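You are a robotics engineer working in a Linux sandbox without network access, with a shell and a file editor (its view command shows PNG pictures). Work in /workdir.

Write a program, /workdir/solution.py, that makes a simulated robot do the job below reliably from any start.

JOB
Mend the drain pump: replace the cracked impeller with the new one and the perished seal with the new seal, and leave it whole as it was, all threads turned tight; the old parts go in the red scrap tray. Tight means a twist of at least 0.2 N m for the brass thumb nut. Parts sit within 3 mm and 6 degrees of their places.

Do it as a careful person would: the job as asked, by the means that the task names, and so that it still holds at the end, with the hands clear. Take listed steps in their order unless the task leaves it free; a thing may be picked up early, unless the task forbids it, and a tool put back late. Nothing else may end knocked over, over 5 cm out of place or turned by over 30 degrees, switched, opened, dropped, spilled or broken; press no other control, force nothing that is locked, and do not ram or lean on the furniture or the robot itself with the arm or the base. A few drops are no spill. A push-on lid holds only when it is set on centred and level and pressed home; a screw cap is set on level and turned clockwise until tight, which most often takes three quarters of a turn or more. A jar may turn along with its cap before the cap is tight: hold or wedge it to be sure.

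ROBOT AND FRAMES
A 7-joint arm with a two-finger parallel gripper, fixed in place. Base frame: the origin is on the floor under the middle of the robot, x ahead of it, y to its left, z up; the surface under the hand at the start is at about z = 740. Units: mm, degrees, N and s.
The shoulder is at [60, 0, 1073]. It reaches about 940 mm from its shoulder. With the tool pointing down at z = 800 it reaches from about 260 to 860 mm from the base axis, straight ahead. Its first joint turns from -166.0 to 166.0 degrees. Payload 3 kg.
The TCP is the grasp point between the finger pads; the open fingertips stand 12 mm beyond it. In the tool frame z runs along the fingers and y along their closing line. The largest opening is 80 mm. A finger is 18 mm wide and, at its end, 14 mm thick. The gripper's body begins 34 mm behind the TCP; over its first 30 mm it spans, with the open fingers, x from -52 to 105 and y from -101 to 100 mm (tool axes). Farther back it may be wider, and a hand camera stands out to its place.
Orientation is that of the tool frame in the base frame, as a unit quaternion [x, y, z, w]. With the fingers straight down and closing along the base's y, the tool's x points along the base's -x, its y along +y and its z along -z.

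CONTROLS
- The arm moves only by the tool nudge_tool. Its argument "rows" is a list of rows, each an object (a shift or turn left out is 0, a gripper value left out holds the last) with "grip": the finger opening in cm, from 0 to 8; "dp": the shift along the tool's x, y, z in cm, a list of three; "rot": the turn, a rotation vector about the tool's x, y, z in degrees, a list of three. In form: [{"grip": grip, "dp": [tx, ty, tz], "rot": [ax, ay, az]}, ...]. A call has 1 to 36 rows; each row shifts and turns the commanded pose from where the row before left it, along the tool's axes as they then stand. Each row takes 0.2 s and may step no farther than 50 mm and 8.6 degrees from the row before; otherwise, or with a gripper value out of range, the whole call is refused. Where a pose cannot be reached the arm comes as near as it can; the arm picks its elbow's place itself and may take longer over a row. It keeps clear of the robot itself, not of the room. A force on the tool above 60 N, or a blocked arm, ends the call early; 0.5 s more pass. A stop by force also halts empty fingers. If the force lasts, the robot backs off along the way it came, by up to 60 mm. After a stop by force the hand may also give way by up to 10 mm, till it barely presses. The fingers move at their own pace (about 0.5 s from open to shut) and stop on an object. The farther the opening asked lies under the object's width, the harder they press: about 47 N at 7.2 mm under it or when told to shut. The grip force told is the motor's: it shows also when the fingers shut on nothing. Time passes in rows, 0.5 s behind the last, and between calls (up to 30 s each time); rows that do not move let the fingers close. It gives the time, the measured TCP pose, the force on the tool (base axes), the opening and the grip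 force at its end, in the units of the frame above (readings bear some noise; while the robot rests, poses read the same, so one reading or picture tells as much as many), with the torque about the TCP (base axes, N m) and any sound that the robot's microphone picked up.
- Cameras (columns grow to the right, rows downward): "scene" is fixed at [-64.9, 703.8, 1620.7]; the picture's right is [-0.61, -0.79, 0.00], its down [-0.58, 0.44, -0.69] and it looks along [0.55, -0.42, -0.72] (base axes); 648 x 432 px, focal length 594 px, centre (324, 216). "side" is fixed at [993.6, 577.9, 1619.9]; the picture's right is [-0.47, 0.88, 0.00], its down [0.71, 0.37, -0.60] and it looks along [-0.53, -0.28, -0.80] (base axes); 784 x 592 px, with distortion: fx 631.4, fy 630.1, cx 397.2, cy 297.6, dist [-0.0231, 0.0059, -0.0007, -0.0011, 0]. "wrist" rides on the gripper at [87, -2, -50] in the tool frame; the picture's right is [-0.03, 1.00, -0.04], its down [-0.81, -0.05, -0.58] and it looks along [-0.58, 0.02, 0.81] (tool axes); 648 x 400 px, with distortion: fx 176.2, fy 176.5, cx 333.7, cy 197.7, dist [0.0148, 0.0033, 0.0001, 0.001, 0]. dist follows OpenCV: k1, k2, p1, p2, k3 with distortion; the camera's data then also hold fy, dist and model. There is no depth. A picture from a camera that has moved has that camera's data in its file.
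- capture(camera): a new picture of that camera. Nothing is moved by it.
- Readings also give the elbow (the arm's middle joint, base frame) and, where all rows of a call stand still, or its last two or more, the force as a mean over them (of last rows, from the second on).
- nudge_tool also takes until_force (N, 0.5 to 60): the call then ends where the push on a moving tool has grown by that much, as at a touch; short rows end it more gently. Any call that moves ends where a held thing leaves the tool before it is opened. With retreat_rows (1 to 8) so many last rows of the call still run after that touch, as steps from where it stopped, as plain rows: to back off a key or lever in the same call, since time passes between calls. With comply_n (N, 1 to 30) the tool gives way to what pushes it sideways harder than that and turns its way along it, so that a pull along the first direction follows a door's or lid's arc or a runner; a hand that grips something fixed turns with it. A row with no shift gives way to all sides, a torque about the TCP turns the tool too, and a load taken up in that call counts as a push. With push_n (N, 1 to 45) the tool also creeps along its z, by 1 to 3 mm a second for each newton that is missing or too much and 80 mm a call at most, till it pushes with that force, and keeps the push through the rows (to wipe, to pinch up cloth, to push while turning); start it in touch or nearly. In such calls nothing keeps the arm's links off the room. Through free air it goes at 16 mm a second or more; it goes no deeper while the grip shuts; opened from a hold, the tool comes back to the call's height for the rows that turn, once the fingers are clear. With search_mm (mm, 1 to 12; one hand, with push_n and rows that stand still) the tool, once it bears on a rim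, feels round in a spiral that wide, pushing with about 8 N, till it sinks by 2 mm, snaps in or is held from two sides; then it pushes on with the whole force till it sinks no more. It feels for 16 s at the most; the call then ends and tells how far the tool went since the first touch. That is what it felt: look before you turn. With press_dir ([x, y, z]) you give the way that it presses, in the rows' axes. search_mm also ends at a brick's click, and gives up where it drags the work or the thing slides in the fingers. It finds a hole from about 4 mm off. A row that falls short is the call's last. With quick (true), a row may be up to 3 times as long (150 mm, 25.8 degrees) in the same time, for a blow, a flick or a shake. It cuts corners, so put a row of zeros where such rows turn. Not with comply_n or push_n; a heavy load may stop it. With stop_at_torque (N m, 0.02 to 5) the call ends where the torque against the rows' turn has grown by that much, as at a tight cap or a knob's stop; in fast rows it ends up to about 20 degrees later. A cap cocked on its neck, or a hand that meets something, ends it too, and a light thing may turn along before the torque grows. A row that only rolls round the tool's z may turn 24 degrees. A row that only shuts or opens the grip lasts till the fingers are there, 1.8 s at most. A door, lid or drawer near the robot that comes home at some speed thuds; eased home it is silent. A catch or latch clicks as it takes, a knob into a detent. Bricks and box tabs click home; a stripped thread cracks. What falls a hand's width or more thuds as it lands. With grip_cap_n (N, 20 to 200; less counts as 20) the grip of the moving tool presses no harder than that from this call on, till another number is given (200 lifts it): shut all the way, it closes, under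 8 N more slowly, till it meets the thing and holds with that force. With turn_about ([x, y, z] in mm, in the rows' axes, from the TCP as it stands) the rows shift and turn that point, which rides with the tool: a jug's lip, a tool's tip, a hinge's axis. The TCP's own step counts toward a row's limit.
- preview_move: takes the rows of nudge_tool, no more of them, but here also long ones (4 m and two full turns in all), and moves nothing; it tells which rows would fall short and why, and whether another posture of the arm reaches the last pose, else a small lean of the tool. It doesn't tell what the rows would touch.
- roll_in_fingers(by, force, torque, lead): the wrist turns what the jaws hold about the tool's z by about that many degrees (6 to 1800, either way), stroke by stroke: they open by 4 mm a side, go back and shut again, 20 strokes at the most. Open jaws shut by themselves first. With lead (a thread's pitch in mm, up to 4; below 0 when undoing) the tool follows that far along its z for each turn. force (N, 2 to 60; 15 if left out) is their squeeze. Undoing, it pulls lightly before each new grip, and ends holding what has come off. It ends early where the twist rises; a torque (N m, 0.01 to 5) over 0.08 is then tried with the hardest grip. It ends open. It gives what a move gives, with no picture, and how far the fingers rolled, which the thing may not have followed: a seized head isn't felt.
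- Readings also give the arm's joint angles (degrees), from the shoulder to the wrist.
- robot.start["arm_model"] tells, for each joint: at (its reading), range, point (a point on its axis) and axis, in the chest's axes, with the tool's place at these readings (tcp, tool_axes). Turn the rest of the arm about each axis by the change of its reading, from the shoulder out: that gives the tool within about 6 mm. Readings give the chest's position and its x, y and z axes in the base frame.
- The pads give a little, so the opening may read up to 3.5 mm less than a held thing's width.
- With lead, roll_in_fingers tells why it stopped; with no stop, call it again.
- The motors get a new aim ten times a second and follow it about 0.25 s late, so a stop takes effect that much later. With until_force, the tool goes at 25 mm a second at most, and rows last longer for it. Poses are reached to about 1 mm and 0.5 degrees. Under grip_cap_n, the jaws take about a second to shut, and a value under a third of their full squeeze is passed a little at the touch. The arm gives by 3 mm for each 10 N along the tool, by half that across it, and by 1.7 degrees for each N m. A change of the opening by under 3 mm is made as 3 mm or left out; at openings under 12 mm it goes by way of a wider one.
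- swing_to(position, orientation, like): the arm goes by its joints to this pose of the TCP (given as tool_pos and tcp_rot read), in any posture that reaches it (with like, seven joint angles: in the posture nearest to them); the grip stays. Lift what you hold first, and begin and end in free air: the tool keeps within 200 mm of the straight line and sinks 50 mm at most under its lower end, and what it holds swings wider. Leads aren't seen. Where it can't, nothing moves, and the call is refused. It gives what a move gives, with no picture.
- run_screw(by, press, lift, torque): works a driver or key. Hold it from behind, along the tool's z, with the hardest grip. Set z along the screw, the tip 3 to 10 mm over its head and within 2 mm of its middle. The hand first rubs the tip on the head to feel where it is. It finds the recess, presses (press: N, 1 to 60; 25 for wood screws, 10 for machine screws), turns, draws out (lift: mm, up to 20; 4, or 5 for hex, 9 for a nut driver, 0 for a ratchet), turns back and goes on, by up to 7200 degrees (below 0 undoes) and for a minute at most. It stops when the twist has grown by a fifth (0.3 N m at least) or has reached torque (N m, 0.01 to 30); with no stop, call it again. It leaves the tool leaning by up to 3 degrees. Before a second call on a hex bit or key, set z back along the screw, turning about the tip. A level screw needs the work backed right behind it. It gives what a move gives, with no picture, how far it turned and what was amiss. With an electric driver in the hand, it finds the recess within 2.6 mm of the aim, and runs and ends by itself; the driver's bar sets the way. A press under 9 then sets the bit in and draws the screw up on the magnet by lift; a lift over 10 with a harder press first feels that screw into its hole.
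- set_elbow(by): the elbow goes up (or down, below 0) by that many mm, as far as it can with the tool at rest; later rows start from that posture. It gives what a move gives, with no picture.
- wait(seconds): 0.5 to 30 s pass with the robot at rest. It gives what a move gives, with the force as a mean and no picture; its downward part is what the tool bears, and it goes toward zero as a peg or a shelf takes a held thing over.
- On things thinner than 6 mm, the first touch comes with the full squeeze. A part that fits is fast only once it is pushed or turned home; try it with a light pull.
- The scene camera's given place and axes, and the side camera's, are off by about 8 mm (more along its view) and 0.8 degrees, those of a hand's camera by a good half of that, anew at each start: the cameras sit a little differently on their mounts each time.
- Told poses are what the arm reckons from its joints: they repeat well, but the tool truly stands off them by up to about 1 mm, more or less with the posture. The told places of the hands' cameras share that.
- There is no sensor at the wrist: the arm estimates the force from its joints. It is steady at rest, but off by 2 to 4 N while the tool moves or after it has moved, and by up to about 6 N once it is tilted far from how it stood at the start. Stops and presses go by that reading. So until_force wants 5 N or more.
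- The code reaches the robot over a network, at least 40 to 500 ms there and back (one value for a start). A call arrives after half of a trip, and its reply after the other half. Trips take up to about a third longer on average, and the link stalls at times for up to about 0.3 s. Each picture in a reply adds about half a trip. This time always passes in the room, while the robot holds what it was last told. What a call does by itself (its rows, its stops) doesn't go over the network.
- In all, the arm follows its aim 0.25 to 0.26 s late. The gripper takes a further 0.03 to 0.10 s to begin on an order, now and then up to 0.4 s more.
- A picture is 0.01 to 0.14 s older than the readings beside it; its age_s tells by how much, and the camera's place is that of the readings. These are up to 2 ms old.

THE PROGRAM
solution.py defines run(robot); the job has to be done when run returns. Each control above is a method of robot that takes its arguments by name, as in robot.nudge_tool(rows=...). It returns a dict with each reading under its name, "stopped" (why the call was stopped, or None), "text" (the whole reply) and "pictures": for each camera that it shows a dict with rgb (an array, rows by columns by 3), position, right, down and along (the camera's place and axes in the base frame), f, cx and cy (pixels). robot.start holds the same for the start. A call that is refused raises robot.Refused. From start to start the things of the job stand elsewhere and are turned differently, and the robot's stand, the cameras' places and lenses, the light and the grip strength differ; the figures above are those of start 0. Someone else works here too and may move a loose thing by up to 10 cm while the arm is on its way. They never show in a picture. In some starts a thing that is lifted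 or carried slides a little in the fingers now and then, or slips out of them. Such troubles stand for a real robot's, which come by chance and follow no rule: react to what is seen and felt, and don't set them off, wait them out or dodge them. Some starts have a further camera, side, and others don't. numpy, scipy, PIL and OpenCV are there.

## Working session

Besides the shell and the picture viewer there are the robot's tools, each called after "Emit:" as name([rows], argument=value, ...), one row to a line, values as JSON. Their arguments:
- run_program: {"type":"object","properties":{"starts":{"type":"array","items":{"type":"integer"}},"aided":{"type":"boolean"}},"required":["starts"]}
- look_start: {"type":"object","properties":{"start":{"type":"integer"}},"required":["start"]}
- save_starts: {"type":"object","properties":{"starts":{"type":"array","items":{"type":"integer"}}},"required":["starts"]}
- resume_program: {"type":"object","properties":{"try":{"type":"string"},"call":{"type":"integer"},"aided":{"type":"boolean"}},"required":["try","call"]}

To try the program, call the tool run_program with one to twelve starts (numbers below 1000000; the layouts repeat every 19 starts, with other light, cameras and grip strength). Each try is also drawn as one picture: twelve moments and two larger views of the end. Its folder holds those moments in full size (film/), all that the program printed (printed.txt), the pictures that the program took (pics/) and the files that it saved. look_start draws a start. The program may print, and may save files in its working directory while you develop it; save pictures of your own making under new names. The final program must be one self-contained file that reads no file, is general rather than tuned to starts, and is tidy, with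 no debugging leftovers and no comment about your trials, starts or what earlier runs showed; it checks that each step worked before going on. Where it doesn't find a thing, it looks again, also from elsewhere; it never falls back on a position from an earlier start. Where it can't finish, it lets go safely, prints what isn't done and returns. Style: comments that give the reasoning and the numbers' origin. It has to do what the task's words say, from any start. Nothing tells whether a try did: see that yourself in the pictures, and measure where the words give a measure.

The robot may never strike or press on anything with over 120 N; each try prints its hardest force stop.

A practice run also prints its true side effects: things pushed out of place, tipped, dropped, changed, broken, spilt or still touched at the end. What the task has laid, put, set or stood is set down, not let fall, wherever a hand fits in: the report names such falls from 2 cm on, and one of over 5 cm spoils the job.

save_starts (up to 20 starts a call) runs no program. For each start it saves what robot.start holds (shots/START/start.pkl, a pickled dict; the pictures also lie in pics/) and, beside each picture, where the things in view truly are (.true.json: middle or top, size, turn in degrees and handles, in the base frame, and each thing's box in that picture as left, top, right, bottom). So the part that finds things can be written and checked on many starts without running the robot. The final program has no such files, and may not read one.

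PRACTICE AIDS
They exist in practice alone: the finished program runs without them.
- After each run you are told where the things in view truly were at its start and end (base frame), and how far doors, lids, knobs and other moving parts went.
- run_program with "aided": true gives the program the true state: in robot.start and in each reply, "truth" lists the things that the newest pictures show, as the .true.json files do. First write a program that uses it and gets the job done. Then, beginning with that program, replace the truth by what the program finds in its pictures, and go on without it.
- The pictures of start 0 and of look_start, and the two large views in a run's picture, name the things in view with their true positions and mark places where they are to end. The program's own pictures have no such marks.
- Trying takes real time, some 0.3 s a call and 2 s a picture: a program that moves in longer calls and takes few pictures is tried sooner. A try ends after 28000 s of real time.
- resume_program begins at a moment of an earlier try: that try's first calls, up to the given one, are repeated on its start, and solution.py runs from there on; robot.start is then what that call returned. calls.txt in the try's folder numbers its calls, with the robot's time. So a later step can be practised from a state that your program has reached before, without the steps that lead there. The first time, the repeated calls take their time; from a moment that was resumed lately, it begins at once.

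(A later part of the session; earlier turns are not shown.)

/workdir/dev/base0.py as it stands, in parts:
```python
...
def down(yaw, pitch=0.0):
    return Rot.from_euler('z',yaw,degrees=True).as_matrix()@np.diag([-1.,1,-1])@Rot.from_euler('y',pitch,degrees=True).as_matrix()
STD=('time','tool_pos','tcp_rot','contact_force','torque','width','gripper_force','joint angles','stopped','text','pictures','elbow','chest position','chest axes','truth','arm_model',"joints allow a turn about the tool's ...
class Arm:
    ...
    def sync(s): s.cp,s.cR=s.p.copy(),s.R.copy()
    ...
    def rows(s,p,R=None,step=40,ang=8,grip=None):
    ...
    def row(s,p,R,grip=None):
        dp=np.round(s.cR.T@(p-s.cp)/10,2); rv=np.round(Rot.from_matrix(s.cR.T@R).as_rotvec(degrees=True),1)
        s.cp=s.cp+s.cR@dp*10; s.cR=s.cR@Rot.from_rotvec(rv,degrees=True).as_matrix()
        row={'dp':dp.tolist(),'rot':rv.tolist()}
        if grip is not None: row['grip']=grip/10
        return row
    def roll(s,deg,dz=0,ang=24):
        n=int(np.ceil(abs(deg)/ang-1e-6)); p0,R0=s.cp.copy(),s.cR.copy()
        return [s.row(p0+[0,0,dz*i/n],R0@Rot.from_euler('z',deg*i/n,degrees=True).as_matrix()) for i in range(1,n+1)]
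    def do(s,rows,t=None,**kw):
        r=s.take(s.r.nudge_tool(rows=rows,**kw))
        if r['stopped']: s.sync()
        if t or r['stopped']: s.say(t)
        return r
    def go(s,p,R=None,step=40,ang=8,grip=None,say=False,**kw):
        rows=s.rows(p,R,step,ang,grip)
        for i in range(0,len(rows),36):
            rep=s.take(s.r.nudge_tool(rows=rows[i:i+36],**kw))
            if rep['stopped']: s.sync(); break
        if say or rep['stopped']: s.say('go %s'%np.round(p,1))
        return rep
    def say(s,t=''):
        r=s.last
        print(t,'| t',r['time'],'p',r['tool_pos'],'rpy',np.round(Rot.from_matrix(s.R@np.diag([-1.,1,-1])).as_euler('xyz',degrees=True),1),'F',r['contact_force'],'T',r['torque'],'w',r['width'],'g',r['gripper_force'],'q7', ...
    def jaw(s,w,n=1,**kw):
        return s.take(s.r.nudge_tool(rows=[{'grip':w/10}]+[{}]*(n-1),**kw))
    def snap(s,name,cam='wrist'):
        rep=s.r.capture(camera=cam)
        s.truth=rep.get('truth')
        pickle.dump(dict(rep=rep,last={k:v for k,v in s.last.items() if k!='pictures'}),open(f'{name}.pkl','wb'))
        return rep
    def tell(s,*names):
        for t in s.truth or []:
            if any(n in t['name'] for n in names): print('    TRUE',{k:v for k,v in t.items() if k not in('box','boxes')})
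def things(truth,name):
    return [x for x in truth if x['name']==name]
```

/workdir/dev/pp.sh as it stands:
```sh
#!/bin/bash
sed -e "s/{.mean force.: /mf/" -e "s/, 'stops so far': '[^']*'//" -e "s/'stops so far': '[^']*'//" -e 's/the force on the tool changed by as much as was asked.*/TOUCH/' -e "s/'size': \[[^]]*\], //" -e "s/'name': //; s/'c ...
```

View /workdir/tmp/a.png

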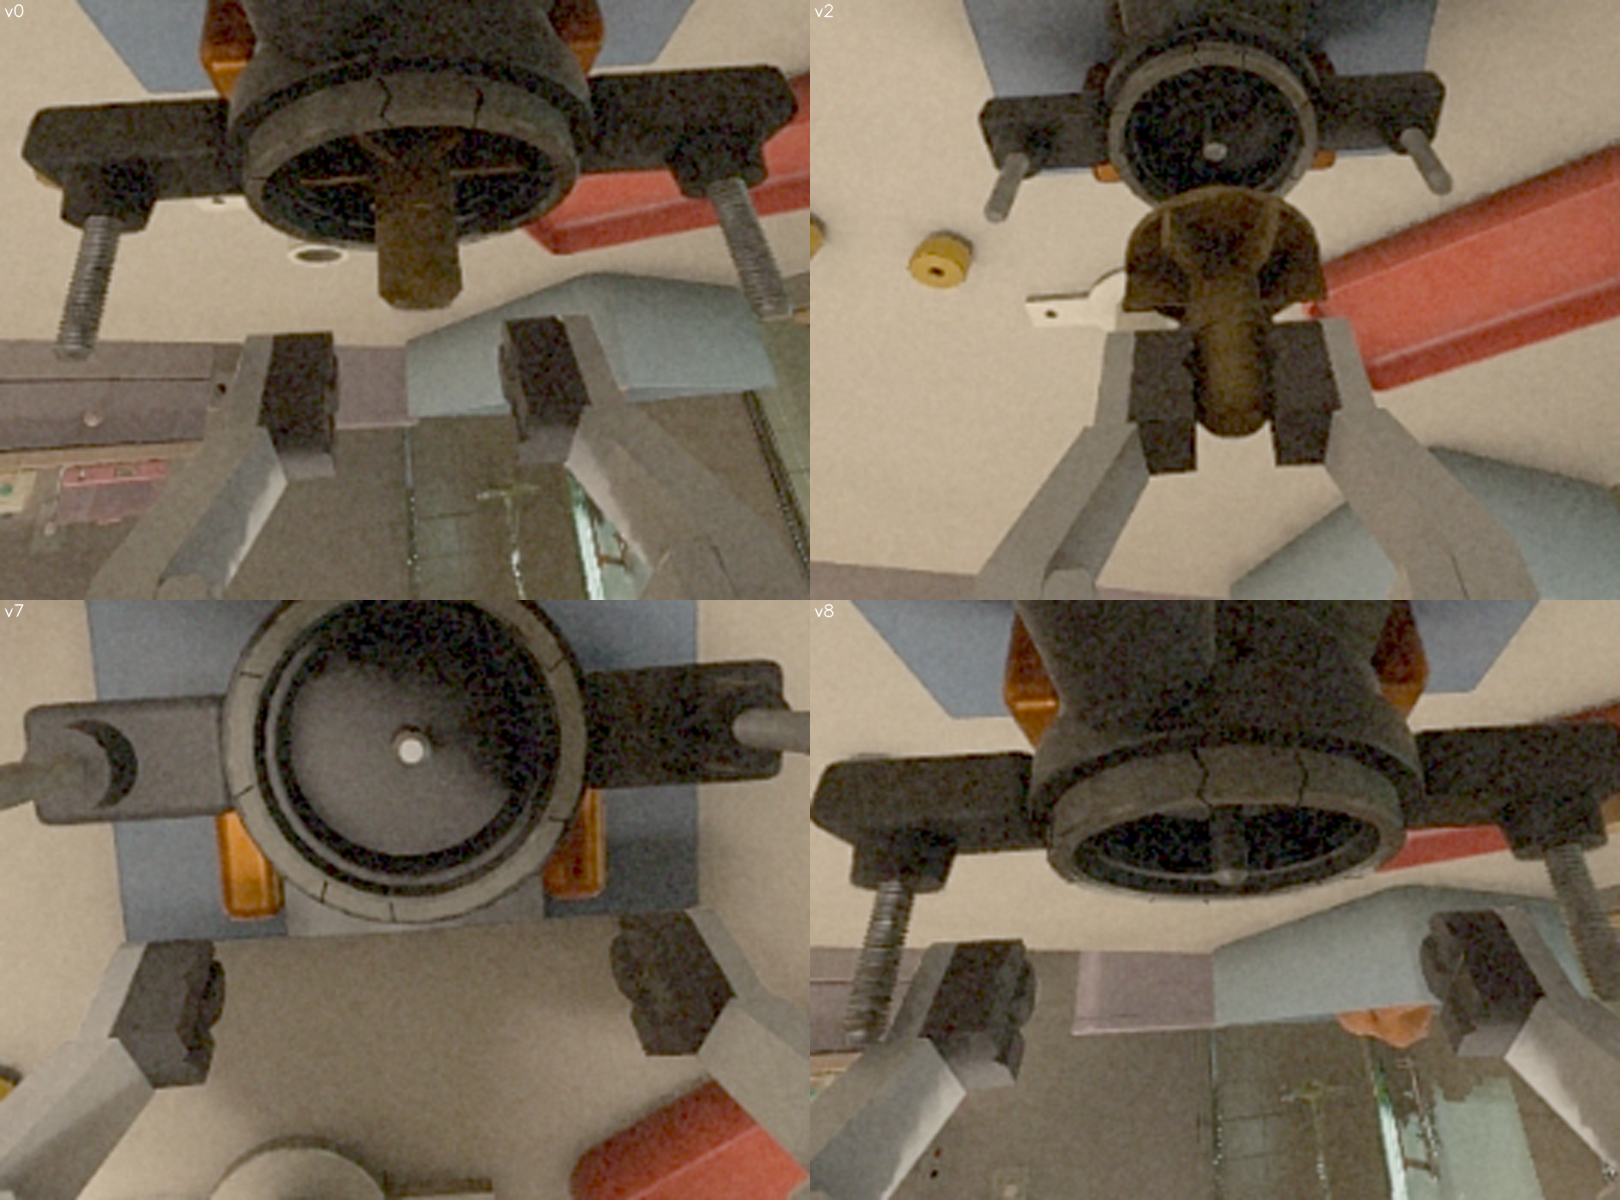

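```bash
cd /workdir && cat > dev/e6.py <<'EOF'
def run(robot):
    a=Arm(robot); Z=np.array([0,0,1.])
    c=np.array([444,399,843.]); yaw=108
    def P(name): return np.array(things(a.truth,name)[0]['centre'])
    a.go(c+30*Z,down(yaw),grip=30)
    a.go(c-3*Z,step=8,until_force=8)
    a.jaw(0,2)
    a.go(a.cp+50*Z,step=8,until_force=20,say=True)
    a.go([520,610,a.cp[2]]); a.go([520,610,785]);a.go([520,610,765],step=3,until_force=6,say=True); a.jaw(30)
    a.go([520,610,890]); a.go(c+40*Z,grip=70)
    a.go([444,399,845],step=5,until_force=8)
    a.go([444,399,831],step=2,until_force=5,say=True)
    a.snap('v4')
    for w in (59,56,53,50):
        a.jaw(w,3); a.say('seal %d'%w); a.snap(f'w{w}'); a.tell('perished')
    a.do(a.rows(a.cp+2*Z)+[{},{}],'pull')
    a.do(a.rows(a.cp+2*Z)+[{},{}],'pull')
    a.go(a.cp+30*Z,step=5,say=True); a.snap('v5'); a.tell('perished')
    a.go(a.cp+30*Z)
    a.go([565,570,a.cp[2]]); a.go([565,570,770]);a.go([565,570,750],step=3,until_force=6,say=True)
    for w in (45,35,0):
        a.jaw(w,3); a.say('seal %d'%w)
    a.snap('w0')
    a.jaw(64)
    a.go([565,570,890]); a.go(c+40*Z,grip=30)
    a.go([444,399,865]); a.snap('v6')
    a.go(c+[0,0,40],down(18)); a.go(c+[0,0,5],until_force=8); a.snap('v6b'); a.go(c+[0,0,40])
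    a.go([484,412,880],down(18,30),grip=80); a.go([484,412,825],until_force=8); a.snap('v7')
    a.go([484,412,880])
    R=down(18,-25)
    a.go(c+[0,0,40],R); a.go(c+[10,3,0],R,until_force=8); a.snap('v8'); a.go(c+[0,0,40],R)
    a.go(c+100*Z,down(yaw))
    a.go([480,152,950]); a.go([480,152,850]); a.snap('i0'); a.tell('new imp')
    p=P('new impeller')
    a.go([p[0],p[1],900],down(90)); a.go(p+50*Z,until_force=8); a.snap('i1'); a.tell('new imp')
    p=P('new impeller')
    a.go(p+50*Z,grip=30)
    a.go(p+14*Z,step=5,until_force=8,say=True); a.snap('i2')
    a.jaw(0,2); a.say('imp')
    a.go([p[0],p[1],900]); a.snap('i3'); a.tell('new imp')
    a.go([444,399,900],down(yaw)); a.go([444,399,862],say=True); a.snap('i4'); a.tell('new imp')
    a.go([444,399,838],step=2,until_force=5,say=True); a.snap('i5'); a.tell('new imp')
    a.do([{}]*5,'search',push_n=20,search_mm=4); print(a.last['text'][-300:])
    a.snap('i6'); a.tell('new imp')
    a.sync(); a.jaw(30); a.say('open'); a.go([444,399,900],say=True); a.snap('i7'); a.tell('new imp','drain')
EOF
cat dev/base0.py dev/e6.py > solution.py
```

```text
(no output)
```

Emit:
resume_program(try="005_start0", call=95, aided=true)

```text
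start 0: the program ran to its end; ended at 312 s after 73 calls; force stops 0; side effects: none; picture: runs/007_start0/film.png
truly, at the start (base frame, mm): drain pump middle [444.0, 399.0, 794.0], turned -72.0 degrees; new impeller middle [480.0, 152.0, 757.0], turned -2.0 degrees; new seal middle [544.0, 35.0, 756.0], turned -79.0 degrees; pump cover middle [444.0, 399.0, 845.0], turned -72.0 degrees; brass thumb nut middle [427.0, 450.0, 840.0], turned -72.0 degrees; brass thumb nut middle [461.0, 348.0, 840.0], turned -72.0 degrees; pump scrap top [548.0, 588.0, 744.0], turned -133.0 degrees; peaches jar middle [337.0, 182.0, 803.0], turned 137.0 degrees; spares board middle [498.0, 27.0, 746.0], turned -79.0 degrees
truly, at the end (base frame, mm): drain pump middle [443.0, 399.0, 794.0], turned -73.0 degrees; new impeller middle [443.0, 399.0, 826.0], turned 16.0 degrees; new seal middle [544.0, 35.0, 756.0], turned -79.0 degrees; pump cover middle [620.0, 410.0, 760.0], turned -72.0 degrees; brass thumb nut middle [600.0, 300.0, 748.0], turned 148.0 degrees; brass thumb nut middle [600.0, 230.0, 748.0], turned 149.0 degrees; cracked impeller middle [522.0, 610.0, 761.0], turned -58.0 degrees; perished seal middle [566.0, 569.0, 747.0], turned -72.0 degrees; pump scrap top [549.0, 589.0, 744.0], turned -134.0 degrees; peaches jar middle [337.0, 182.0, 803.0], turned 137.0 degrees; red scrap tray middle [549.0, 589.0, 752.0], turned -134.0 degrees; brown carton back bottom flap middle [362.0, 253.0, 598.0], turned to 0.0 degrees (shut 90.0, open 0.0); brown carton back wall middle [394.0, 170.0, 598.0], turned to 178.0 degrees (shut 90.0, open 0.0); spares board middle [498.0, 27.0, 746.0], turned -79.0 degrees
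truly, parts that move: brown carton back bottom flap turns from 90 (shut) to 0 (open) degrees: 0 at the start, 0 to 0 on the way, 0 at the end; brown carton back wall turns from 90 (shut) to 0 (open) degrees: 178 at the start, 178 to 178 on the way, 178 at the end
 the hardest at 87 N'}
    TRUE {'name': 'new impeller', 'centre': [480.0, 152.0, 886.0], 'size': [41.0, 39.0, 34.0], 'yaw': -2.0, 'tilt': 0, 'foot_top_z': [869.0, 903.0]}
go [444 399 862] | t 303.7 p [442.9, 398.7, 861.0] rpy [ -0.1   0.3 108.2] F [1.6, -0.5, 0.3] T [0.07, 0.05, 0.06] w 12.5 g 47.2 q7 -34.6 {'stops so far': '1, the hardest at 87 N'}
    TRUE {'name': 'new impeller', 'centre': [443.0, 399.0, 846.0], 'size': [41.0, 39.0, 34.0], 'yaw': 16.0, 'tilt': 0, 'foot_top_z': [829.0, 864.0]}
go [444 399 838] | t 305.3 p [442.7, 398.7, 857.7] rpy [ -0.1   0.3 108.2] F [1.2, 0.1, 0.6] T [0.09, 0.07, 0.11] w 12.5 g 47.0 q7 -34.3 {'stops so far': '1, the hardest at 87 N', 'stopped in row 5': "the force on the tool changed by as much as was asked; the commanded pose now lies on the row's line, as far along as the tool got"}
    TRUE {'name': 'new impeller', 'centre': [443.0, 399.0, 843.0], 'size': [41.0, 39.0, 34.0], 'yaw': 16.0, 'tilt': 0, 'foot_top_z': [826.0, 860.0]}
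search | t 309.6 p [442.6, 398.8, 840.3] rpy [ -0.3   0.4 108.3] F [1.0, 0.4, 1.8] T [0.04, 0.12, 0.16] w 12.5 g 47.2 q7 -32.9 {'mean force': [0.23, -0.92, 7.16], 'the tool went since the first touch': [-0.1, -0.4, -11.7], 'stops so far': '1, the hardest at 87 N', 'stopped in row 5': 'it sank and bears again, or is held from two sides; the commanded pose is now the measured one'}
 since the first touch: [-0.1, -0.4, -11.7]
chest position: [-0.1, 0.2, 1073.1]
chest axes: [[1.0, 0.0, 0.0001], [0.0, 1.0, 0.0], [-0.0001, 0.0, 1.0]]
stops so far: 1, the hardest at 87 N
stopped in row 5: it sank and bears again, or is held from two sides; the commanded pose is now the measured one
    TRUE {'name': 'new impeller', 'centre': [443.0, 399.0, 826.0], 'size': [41.0, 39.0, 34.0], 'yaw': 16.0, 'tilt': 0, 'foot_top_z': [809.0, 843.0]}
open | t 310.6 p [442.6, 398.7, 840.2] rpy [ -0.3   0.4 108.3] F [1.0, 0.1, 0.3] T [0.06, 0.11, 0.16] w 29.7 g 0.1 q7 -32.9 {'mean force': [1.05, 0.13, 0.53], 'stops so far': '1, the hardest at 87 N'}
go [444 399 900] | t 311.6 p [444.2, 398.6, 899.7] rpy [ -0.3   0.4 108.3] F [1.0, -0.2, -0.1] T [0.04, 0.2, -0.06] w 29.7 g 0.0 q7 -38.3 {'stops so far': '1, the hardest at 87 N'}
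    TRUE {'name': 'drain pump', 'centre': [443.0, 399.0, 794.0], 'size': [176.0, 127.0, 108.0], 'yaw': -73.0, 'tilt': 0, 'foot_top_z': [740.0, 848.0]}
    TRUE {'name': 'new impeller', 'centre': [443.0, 399.0, 826.0], 'size': [41.0, 39.0, 34.0], 'yaw': 16.0, 'tilt': 0, 'foot_top_z': [809.0, 843.0]}
```

```bash
cd /workdir; R=runs/007_start0; dev/pp.sh $R/printed.txt | grep -v "TRUE {'perished seal', .444.0, 399.0, 822" | cut -c1-170 | head -22;  GAM=0.55 python3 dev/mont.py tmp/a.png 3 2.3 210,120,470,330 $R/w50.pkl $R/v5.pkl $R/v6b.pkl $R/v7.pkl $R/v8.pkl $R/i1.pkl $R/i3.pkl $R/i5.pkl $R/i7.pkl; tail -1 $R/calls.txt
```

```text
go [444.  398.9 890. ] | t 225.1 p [444.9, 398.8, 890.1] rpy [ -0.2   0.1 107.8] F [-0.6, 0.8, 0.6] T [0.04, 0.0, -0.12] w 12.5 g 46.8 q7 -33.8 {}
go [520 610 765] | t 229.9 p [521.1, 609.4, 775.4] rpy [ -0.2   0.1 107.8] F [1.0, -0.9, 0.7] T [0.21, 0.12, 0.08] w 12.5 g 47.2 q7 -36.7 {, 'stopped in row 6': "TOUCH
go [444 399 831] | t 239.7 p [444.1, 399.2, 831.7] rpy [ -0.2   0.1 107.8] F [1.2, 0.2, 0.1] T [0.04, 0.06, -0.06] w 69.6 g 0.1 q7 -29.1 {}
seal 59 | t 241.0 p [444.1, 399.1, 831.6] rpy [ -0.2   0.1 107.8] F [1.0, 0.4, 0.2] T [0.06, 0.11, -0.03] w 58.7 g 0.1 q7 -29.1 mf[0.93, 0.32, 0.24]}
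seal 56 | t 242.3 p [443.4, 399.0, 831.4] rpy [ -0.1   0.1 107.8] F [-1.8, -0.2, 0.2] T [0.02, 0.03, 0.08] w 55.8 g 0.6 q7 -29.1 mf[-1.25, -0.15, 0.21]}
seal 53 | t 243.6 p [443.4, 399.0, 831.4] rpy [  0.    0.2 107.8] F [-4.1, -1.2, 0.7] T [-0.03, 0.02, -0.02] w 55.4 g 16.3 q7 -29.2 mf[-3.67, -1.14, 0.69]}
seal 50 | t 245.1 p [443.4, 399.0, 831.4] rpy [  0.    0.2 107.8] F [-4.0, -1.4, 0.8] T [-0.01, -0.03, -0.02] w 55.1 g 27.5 q7 -29.2 mf[-3.99, -1.39, 0.84]}
pull | t 246.3 p [443.4, 399.0, 831.4] rpy [  0.    0.2 107.8] F [-3.0, 0.0, -4.3] T [0.02, -0.05, 0.0] w 55.1 g 27.1 q7 -29.3 mf[-3.02, 0.0, -4.1]}
pull | t 247.5 p [443.4, 399.0, 831.5] rpy [  0.    0.2 107.8] F [-1.8, 1.4, -9.2] T [0.02, -0.06, -0.01] w 55.1 g 27.4 q7 -29.3 mf[-1.92, 1.49, -9.18]}
go [443.9 399.  865. ] | t 248.8 p [444.7, 399.6, 854.7] rpy [ -0.2   0.  107.8] F [0.0, 0.3, 0.4] T [-0.02, 0.03, 0.02] w 49.5 g 0.4 q7 -31.1 {, 'stopped in row 4': 'the
    TRUE {'perished seal', [445.0, 399.0, 844.0], 'yaw': -72.0, 'tilt': 2, [840.0, 849.0]}
go [565 570 750] | t 254.8 p [565.2, 570.4, 755.8] rpy [  0.    0.2 108. ] F [1.3, -0.5, 1.7] T [0.05, 0.25, 0.15] w 49.5 g 0.5 q7 -41.6 {, 'stopped in row 7': "TOUCH
seal 45 | t 256.2 p [565.2, 570.3, 755.8] rpy [  0.    0.2 108. ] F [1.5, -0.2, 0.9] T [0.09, 0.21, 0.16] w 43.6 g 0.7 q7 -41.6 mf[1.45, -0.26, 1.06]}
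seal 35 | t 257.5 p [565.2, 570.3, 755.8] rpy [  0.    0.2 108. ] F [1.5, -0.2, 0.8] T [0.09, 0.21, 0.16] w 33.7 g 0.7 q7 -41.6 mf[1.54, -0.22, 0.87]}
seal 0 | t 258.9 p [565.2, 570.3, 755.8] rpy [  0.    0.2 108. ] F [1.6, -0.2, 0.9] T [0.09, 0.21, 0.16] w 9.9 g 47.0 q7 -41.6 mf[1.55, -0.23, 0.84]}
go [454. 402. 843.] | t 280.0 p [451.1, 400.6, 854.5] rpy [  0.5 -25.   17.4] F [0.6, -2.1, 2.8] T [0.3, -0.06, 0.1] w 79.9 g 0.2 q7 91.7 {, 'stopped in row 2': "TOUCH
    TRUE {'new impeller', [480.0, 152.0, 757.0], 'yaw': -2.0, 'tilt': 0, [740.0, 774.0]}
    TRUE {'new impeller', [480.0, 152.0, 757.0], 'yaw': -2.0, 'tilt': 0, [740.0, 774.0]}
go [480. 152. 771.] | t 297.8 p [480.0, 151.8, 772.0] rpy [-0.4  0.2 90.5] F [0.0, -0.2, -0.1] T [0.1, 0.0, 0.12] w 30.4 g 0.1 q7 -31.6 {}
imp | t 299.1 p [480.0, 151.7, 772.1] rpy [-0.4  0.2 90.5] F [-0.1, -0.4, 0.0] T [0.1, -0.01, 0.1] w 12.5 g 47.0 q7 -31.6 mf[-0.14, -0.38, 0.03]}
    TRUE {'new impeller', [480.0, 152.0, 886.0], 'yaw': -2.0, 'tilt': 0, [869.0, 903.0]}
go [444 399 862] | t 303.7 p [442.9, 398.7, 861.0] rpy [ -0.1   0.3 108.2] F [1.6, -0.5, 0.3] T [0.07, 0.05, 0.06] w 12.5 g 47.2 q7 -34.6 {}
168 311.7 s capture
```

View /workdir/tmp/a.png

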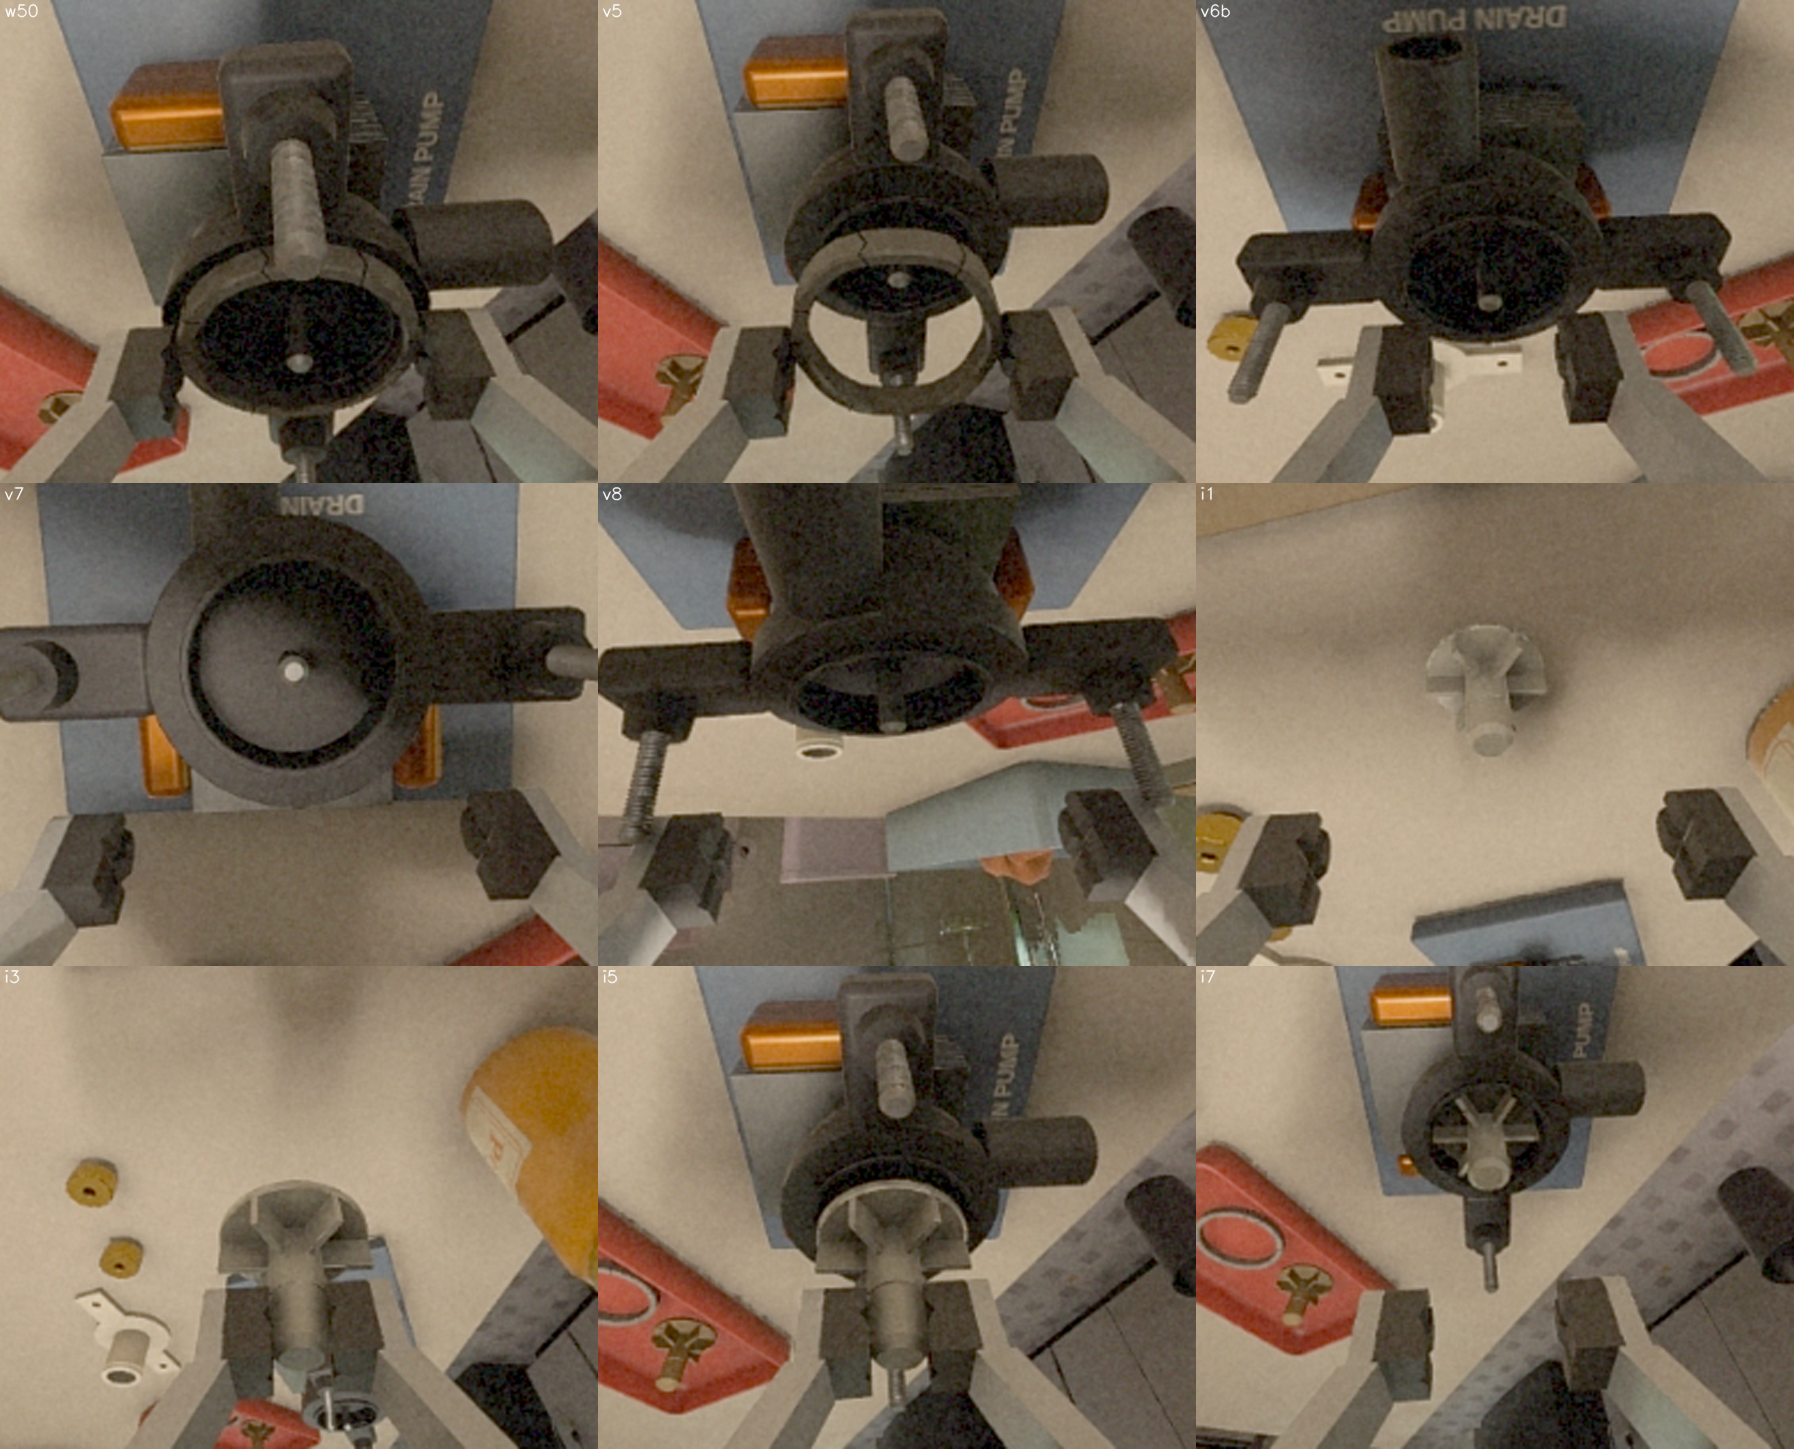

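```bash
cd /workdir && grep -o "stopped in row 4.*" runs/007_start0/printed.txt | head -1; cat > dev/e7.py <<'EOF'
def run(robot):
    a=Arm(robot); Z=np.array([0,0,1.])
    c=np.array([443.3,399,843.]); yaw=107.3
    def P(name): return np.array(things(a.truth,name)[0]['centre'])
    a.go([544,35,950],grip=70); a.go([544,35,900],down(-79+90)); a.go([544,35,800]); a.snap('s0'); a.tell('new seal')
    a.go([544,35,764],step=5,until_force=6,say=True); a.snap('s1')
    for w in (60,57,54):
        a.jaw(w,3); a.say('seal %d'%w)
    a.go(a.cp+30*Z,step=5,say=True); a.snap('s2'); a.tell('new seal')
    a.go([544,35,900]); a.go([c[0],c[1],900],down(yaw)); a.go([c[0],c[1],845],step=10,say=True); a.snap('s3'); a.tell('new seal')
    for z in (838,836,834,832,831):
        a.do(a.rows([c[0],c[1],z],step=2)+[{},{}],'down'); a.snap(f'd{z}'); a.tell('new seal')
    a.jaw(64,3);a.snap('s4'); a.tell('new seal')
    a.go([c[0],c[1],850]); a.jaw(40); a.snap('s5'); a.tell('new seal')
    for z in (841,839,837,835,833,831,829):
        a.do(a.rows([c[0],c[1],z],step=2)+[{},{}],'press'); a.snap(f'e{z}'); a.tell('new seal')
    a.go([c[0],c[1],850]);a.snap('s6'); a.tell('new seal','drain')
    a.go([c[0],c[1],900],grip=50)
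    a.go([620,410,900],down(18)); a.go([620,410,800]); a.snap('c0'); a.go([620,410,772],step=10,until_force=8,say=True)
    a.jaw(0,2); a.go([620,410,900]); a.go([c[0],c[1],900],down(17.3)); a.go([c[0],c[1],885],say=True); a.snap('c1'); a.tell('cover','drain')
    a.go([c[0],c[1],854],step=2,until_force=6,say=True); a.snap('c2'); a.tell('cover','drain')
EOF
cat dev/base0.py dev/e7.py > solution.py
```

```text
stopped in row 4': 'the held thing left the tool; the commanded pose is now the measured one'}
```

Emit:
resume_program(try="007_start0", call=168, aided=true)

```text
start 0: the program ran to its end; ended at 370 s after 58 calls; force stops 0; side effects: pump cover is still touched; picture: runs/008_start0/film.png
truly, at the start (base frame, mm): drain pump middle [444.0, 399.0, 794.0], turned -72.0 degrees; new impeller middle [480.0, 152.0, 757.0], turned -2.0 degrees; new seal middle [544.0, 35.0, 756.0], turned -79.0 degrees; pump cover middle [444.0, 399.0, 845.0], turned -72.0 degrees; brass thumb nut middle [427.0, 450.0, 840.0], turned -72.0 degrees; brass thumb nut middle [461.0, 348.0, 840.0], turned -72.0 degrees; pump scrap top [548.0, 588.0, 744.0], turned -133.0 degrees; peaches jar middle [337.0, 182.0, 803.0], turned 137.0 degrees; spares board middle [498.0, 27.0, 746.0], turned -79.0 degrees
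truly, at the end (base frame, mm): drain pump middle [442.0, 398.0, 794.0], turned -73.0 degrees; new impeller middle [442.0, 398.0, 826.0], turned 16.0 degrees; new seal middle [445.0, 399.0, 824.0], turned 16.0 degrees; pump cover middle [443.0, 399.0, 867.0], turned -72.0 degrees; brass thumb nut middle [600.0, 300.0, 748.0], turned 148.0 degrees; brass thumb nut middle [600.0, 230.0, 748.0], turned 149.0 degrees; cracked impeller middle [523.0, 610.0, 761.0], turned -71.0 degrees; perished seal middle [565.0, 570.0, 747.0], turned -71.0 degrees; pump scrap top [551.0, 589.0, 744.0], turned -133.0 degrees; peaches jar middle [337.0, 182.0, 803.0], turned 137.0 degrees; red scrap tray middle [551.0, 589.0, 752.0], turned -133.0 degrees; brown carton back bottom flap middle [362.0, 253.0, 598.0], turned to 0.0 degrees (shut 90.0, open 0.0); brown carton back wall middle [394.0, 170.0, 598.0], turned to 178.0 degrees (shut 90.0, open 0.0); spares board middle [498.0, 27.0, 746.0], turned -79.0 degrees
truly, parts that move: brown carton back bottom flap turns from 90 (shut) to 0 (open) degrees: 0 at the start, 0 to 0 on the way, 0 at the end; brown carton back wall turns from 90 (shut) to 0 (open) degrees: 178 at the start, 178 to 178 on the way, 178 at the end
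, -1.48, 15.03], 'stops so far': '1, the hardest at 87 N'}
    TRUE {'name': 'new seal', 'centre': [445.0, 399.0, 824.0], 'size': [57.0, 57.0, 7.0], 'yaw': 16.0, 'tilt': 1, 'foot_top_z': [821.0, 828.0]}
press | t 353.7 p [444.7, 399.9, 839.5] rpy [  0.7  -0.2 107.6] F [-0.6, -2.8, 19.9] T [-0.15, 0.46, 0.1] w 40.3 g 0.5 q7 -31.1 {'mean force': [-0.69, -2.78, 19.97], 'stops so far': '1, the hardest at 87 N'}
    TRUE {'name': 'new seal', 'centre': [445.0, 399.0, 824.0], 'size': [57.0, 57.0, 7.0], 'yaw': 16.0, 'tilt': 1, 'foot_top_z': [820.0, 828.0]}
press | t 355.0 p [444.7, 399.9, 839.5] rpy [  0.7  -0.2 107.4] F [-1.4, -4.1, 24.9] T [-0.16, 0.54, 0.09] w 39.9 g 0.5 q7 -31.2 {'mean force': [-1.48, -4.14, 24.95], 'stops so far': '1, the hardest at 87 N'}
    TRUE {'name': 'new seal', 'centre': [445.0, 399.0, 824.0], 'size': [57.0, 57.0, 7.0], 'yaw': 16.0, 'tilt': 1, 'foot_top_z': [820.0, 828.0]}
    TRUE {'name': 'drain pump', 'centre': [442.0, 398.0, 794.0], 'size': [176.0, 127.0, 108.0], 'yaw': -73.0, 'tilt': 0, 'foot_top_z': [740.0, 848.0]}
    TRUE {'name': 'new seal', 'centre': [445.0, 399.0, 824.0], 'size': [57.0, 57.0, 7.0], 'yaw': 16.0, 'tilt': 4, 'foot_top_z': [818.0, 829.0]}
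go [620 410 772] | t 362.9 p [620.4, 411.1, 772.3] rpy [ 0.2 -0.1 17.8] F [0.1, 0.3, 0.2] T [-0.05, 0.03, 0.04] w 50.2 g 0.1 q7 37.2 {'stops so far': '1, the hardest at 87 N'}
go [443.3 399.  885. ] | t 367.9 p [443.5, 399.8, 885.5] rpy [-0.3  0.1 17.4] F [0.1, -0.7, 1.3] T [0.06, 0.09, 0.03] w 31.4 g 47.0 q7 46.5 {'stops so far': '1, the hardest at 87 N'}
    TRUE {'name': 'drain pump', 'centre': [442.0, 398.0, 794.0], 'size': [176.0, 127.0, 108.0], 'yaw': -73.0, 'tilt': 0, 'foot_top_z': [740.0, 848.0]}
    TRUE {'name': 'pump cover', 'centre': [443.0, 399.0, 873.0], 'size': [133.0, 65.0, 39.0], 'yaw': -72.0, 'tilt': 0, 'foot_top_z': [853.0, 893.0]}
go [443.3 399.  854. ] | t 369.9 p [443.8, 399.7, 879.4] rpy [-0.4 -0.1 17.4] F [0.4, -0.5, 3.3] T [0.11, -0.06, 0.09] w 31.4 g 47.2 q7 47.4 {'stops so far': '1, the hardest at 87 N', 'stopped in row 6': "the force on the tool changed by as much as was asked; the commanded pose now lies on the row's line, as far along as the tool got"}
    TRUE {'name': 'drain pump', 'centre': [442.0, 398.0, 794.0], 'size': [176.0, 127.0, 108.0], 'yaw': -73.0, 'tilt': 0, 'foot_top_z': [740.0, 848.0]}
    TRUE {'name': 'pump cover', 'centre': [443.0, 399.0, 867.0], 'size': [133.0, 65.0, 39.0], 'yaw': -72.0, 'tilt': 0, 'foot_top_z': [847.0, 887.0]}
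```

```bash
cd /workdir; R=runs/008_start0; dev/pp.sh $R/printed.txt | sed 's/ T \[[^]]*\]//; s/ q7.*mf/ mf/; s/rpy \[[^]]*\]//' | cut -c1-170 | head -34;  GAM=0.55 python3 dev/mont.py tmp/a.png 3 2.6 230,170,450,330 $R/s1.pkl $R/s2.pkl $R/s3.pkl $R/d831.pkl $R/s5.pkl $R/s6.pkl ; grep -n "" $R/calls.txt | sed -n '183,190p'
```

```text
    TRUE {'new seal', [544.0, 35.0, 756.0], 'yaw': -79.0, 'tilt': 0, [753.0, 760.0]}
go [544  35 764] | t 322.0 p [544.7, 35.1, 764.0]  F [1.0, -0.4, 1.2] w 70.3 g 0.0 q7 23.8 {}
seal 60 | t 323.4 p [544.6, 35.3, 764.0]  F [0.9, -0.4, 1.4] w 60.4 g 0.1 mf[0.9, -0.31, 1.41]}
seal 57 | t 324.7 p [544.6, 35.3, 764.0]  F [0.9, -0.3, 1.4] w 57.4 g 0.1 mf[0.89, -0.3, 1.4]}
seal 54 | t 325.8 p [544.6, 35.3, 764.0]  F [0.8, -0.3, 1.4] w 54.5 g 0.0 mf[0.86, -0.3, 1.38]}
go [544.  35. 794.] | t 327.6 p [544.4, 35.5, 794.3]  F [0.2, 0.6, 0.4] w 54.5 g 0.6 q7 20.0 {}
    TRUE {'new seal', [544.0, 35.0, 786.0], 'yaw': -79.0, 'tilt': 0, [783.0, 790.0]}
go [443.3 399.  845. ] | t 333.9 p [443.8, 399.5, 845.3]  F [0.4, 0.7, 0.7] w 54.5 g 0.3 q7 -30.2 {}
    TRUE {'new seal', [444.0, 399.0, 837.0], 'yaw': 16.0, 'tilt': 0, [833.0, 841.0]}
down | t 335.9 p [443.7, 399.0, 838.6]  F [1.4, 0.9, 0.8] w 54.5 g 0.4 mf[1.43, 0.93, 0.74]}
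    TRUE {'new seal', [444.0, 399.0, 830.0], 'yaw': 16.0, 'tilt': 0, [827.0, 834.0]}
down | t 337.3 p [443.6, 399.1, 836.6]  F [1.7, 1.0, 0.4] w 54.5 g 0.3 mf[1.67, 0.98, 0.36]}
    TRUE {'new seal', [444.0, 399.0, 828.0], 'yaw': 16.0, 'tilt': 0, [825.0, 832.0]}
down | t 338.6 p [443.6, 399.2, 834.6]  F [1.6, 0.7, 0.9] w 54.5 g 0.2 mf[1.66, 0.78, 0.87]}
    TRUE {'new seal', [444.0, 399.0, 826.0], 'yaw': 16.0, 'tilt': 0, [823.0, 830.0]}
down | t 339.9 p [443.5, 399.1, 832.9]  F [1.7, 0.4, 0.7] w 54.5 g 0.1 mf[1.66, 0.41, 0.69]}
    TRUE {'new seal', [444.0, 399.0, 825.0], 'yaw': 16.0, 'tilt': 0, [821.0, 828.0]}
down | t 341.2 p [443.4, 399.2, 831.6]  F [1.8, 0.7, 0.8] w 54.5 g 0.2 mf[1.83, 0.69, 0.72]}
    TRUE {'new seal', [444.0, 399.0, 824.0], 'yaw': 16.0, 'tilt': 2, [820.0, 828.0]}
    TRUE {'new seal', [444.0, 399.0, 823.0], 'yaw': 16.0, 'tilt': 3, [818.0, 829.0]}
    TRUE {'new seal', [444.0, 399.0, 823.0], 'yaw': 16.0, 'tilt': 3, [818.0, 829.0]}
press | t 346.7 p [443.8, 399.1, 841.3]  F [1.3, 0.6, 0.8] w 40.3 g 0.1 mf[1.27, 0.58, 0.81]}
    TRUE {'new seal', [444.0, 399.0, 823.0], 'yaw': 16.0, 'tilt': 3, [818.0, 829.0]}
press | t 348.0 p [444.1, 399.1, 840.2]  F [0.8, 0.1, 3.6] w 40.3 g 0.7 mf[0.76, 0.04, 3.6]}
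    TRUE {'new seal', [444.0, 399.0, 825.0], 'yaw': 16.0, 'tilt': 0, [821.0, 828.0]}
press | t 349.3 p [444.2, 399.1, 840.1]  F [0.0, -1.1, 8.4] w 40.3 g 1.2 mf[0.06, -1.13, 8.51]}
    TRUE {'new seal', [444.0, 399.0, 825.0], 'yaw': 16.0, 'tilt': 0, [821.0, 828.0]}
press | t 351.1 p [444.6, 399.8, 839.7]  F [0.4, -1.9, 12.5] w 39.9 g 0.2 mf[-0.32, -2.05, 12.94]}
    TRUE {'new seal', [445.0, 399.0, 824.0], 'yaw': 16.0, 'tilt': 1, [821.0, 828.0]}
press | t 352.4 p [444.6, 399.8, 839.6]  F [0.2, -1.4, 15.0] w 40.3 g 0.8 mf[0.09, -1.48, 15.03]}
    TRUE {'new seal', [445.0, 399.0, 824.0], 'yaw': 16.0, 'tilt': 1, [821.0, 828.0]}
press | t 353.7 p [444.7, 399.9, 839.5]  F [-0.6, -2.8, 19.9] w 40.3 g 0.5 mf[-0.69, -2.78, 19.97]}
    TRUE {'new seal', [445.0, 399.0, 824.0], 'yaw': 16.0, 'tilt': 1, [820.0, 828.0]}
press | t 355.0 p [444.7, 399.9, 839.5]  F [-1.4, -4.1, 24.9] w 39.9 g 0.5 mf[-1.48, -4.14, 24.95]}
183:183 333.9 s capture
184:184 335.9 s nudge_tool
185:185 336.1 s capture
186:186 337.3 s nudge_tool
187:187 337.4 s capture
188:188 338.6 s nudge_tool
189:189 338.7 s capture
190:190 339.9 s nudge_tool
```

View /workdir/tmp/a.png

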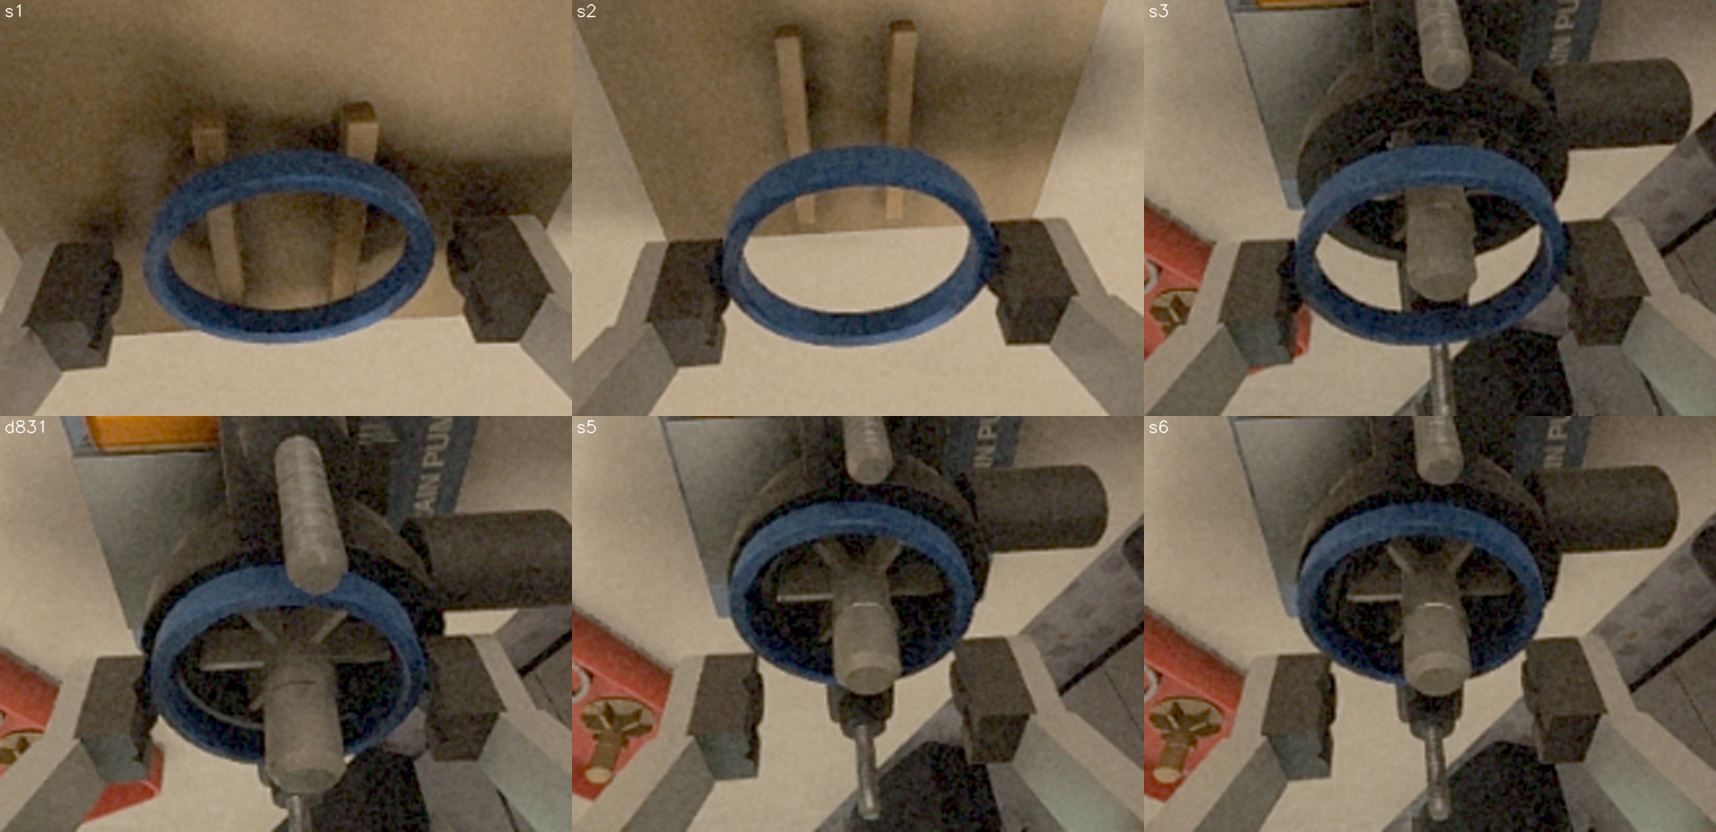

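```bash
cd /workdir && cat > dev/e8.py <<'EOF'
def run(robot):
    a=Arm(robot); T=robot.start['truth']; Z=np.array([0,0,1.])
    cov=things(T,'pump cover')[0]; c=np.array(cov['centre']); yaw=cov['yaw']+90
    nuts=[np.array(t['centre']) for t in things(T,'brass thumb nut')]
    def err(p,R): return np.array(p)-a.p, Rot.from_matrix(R@a.R.T).as_rotvec(degrees=True)
    for j in range(3):
        p=c+[0,0,60+j*40];R=down(yaw+j*20)
        a.go(p,R)
        for i in range(5):
            e,r=err(p,R); print('err',e,r,'cmd-meas',a.cp-a.p)
            a.do([a.row(a.cp+e,Rot.from_rotvec(r,degrees=True).as_matrix()@a.cR if i<2 else a.cR)])
        print()
    n=nuts[0]
    a.go(n+[0,0,100],down(yaw+90-40),grip=40)
    a.go(n+[0,0,30])
    a.go(n+[0,0,9],step=10,say=True,until_force=10,grip=36)
    a.jaw(0,3);a.say('shut')
    def brief(t):
        r=a.last; print(t,'yaw %.1f cmd %.1f'%(np.degrees(np.arctan2(-a.R[1,0],-a.R[0,0])),np.degrees(np.arctan2(-a.cR[1,0],-a.cR[0,0]))),'T',r['torque'],'F',r['contact_force'],'w',r['width'],{k:v for k,v in r.items() if k not in STD and k!='mean force'} or '')
    for i in range(5):
        a.do(a.roll(-3)+[{}]); brief('undo')
    a.do(a.roll(-60,ang=10)); brief('undo')
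    a.do(a.roll(50,ang=10)); brief('do')
    for i in range(30):
        a.do(a.roll(3)+[{}]); brief('do')
        if i%5==4: a.snap('t'); print([(t['name'][:5],t['yaw']) for t in a.truth if 'nut' in t['name'] or 'drain' in t['name']])
    a.jaw(40); a.go(a.cp+50*Z)
    a.snap('t'); cov=things(a.truth,'pump cover')[0]; c=np.array(cov['centre'])
    a.go(c+50*Z,down(cov['yaw']+180),grip=50); a.go(c+10*Z,step=10,until_force=8); a.jaw(0,3); a.say('spout')
    for i in range(6): a.do(a.rows(a.cp+2*Z)+[{},{}],'weigh')
    a.go(a.cp-12*Z,step=2); a.jaw(50); a.go(a.cp+60*Z)
EOF
cat dev/base0.py dev/e8.py > solution.py
```

```text
(no output)
```

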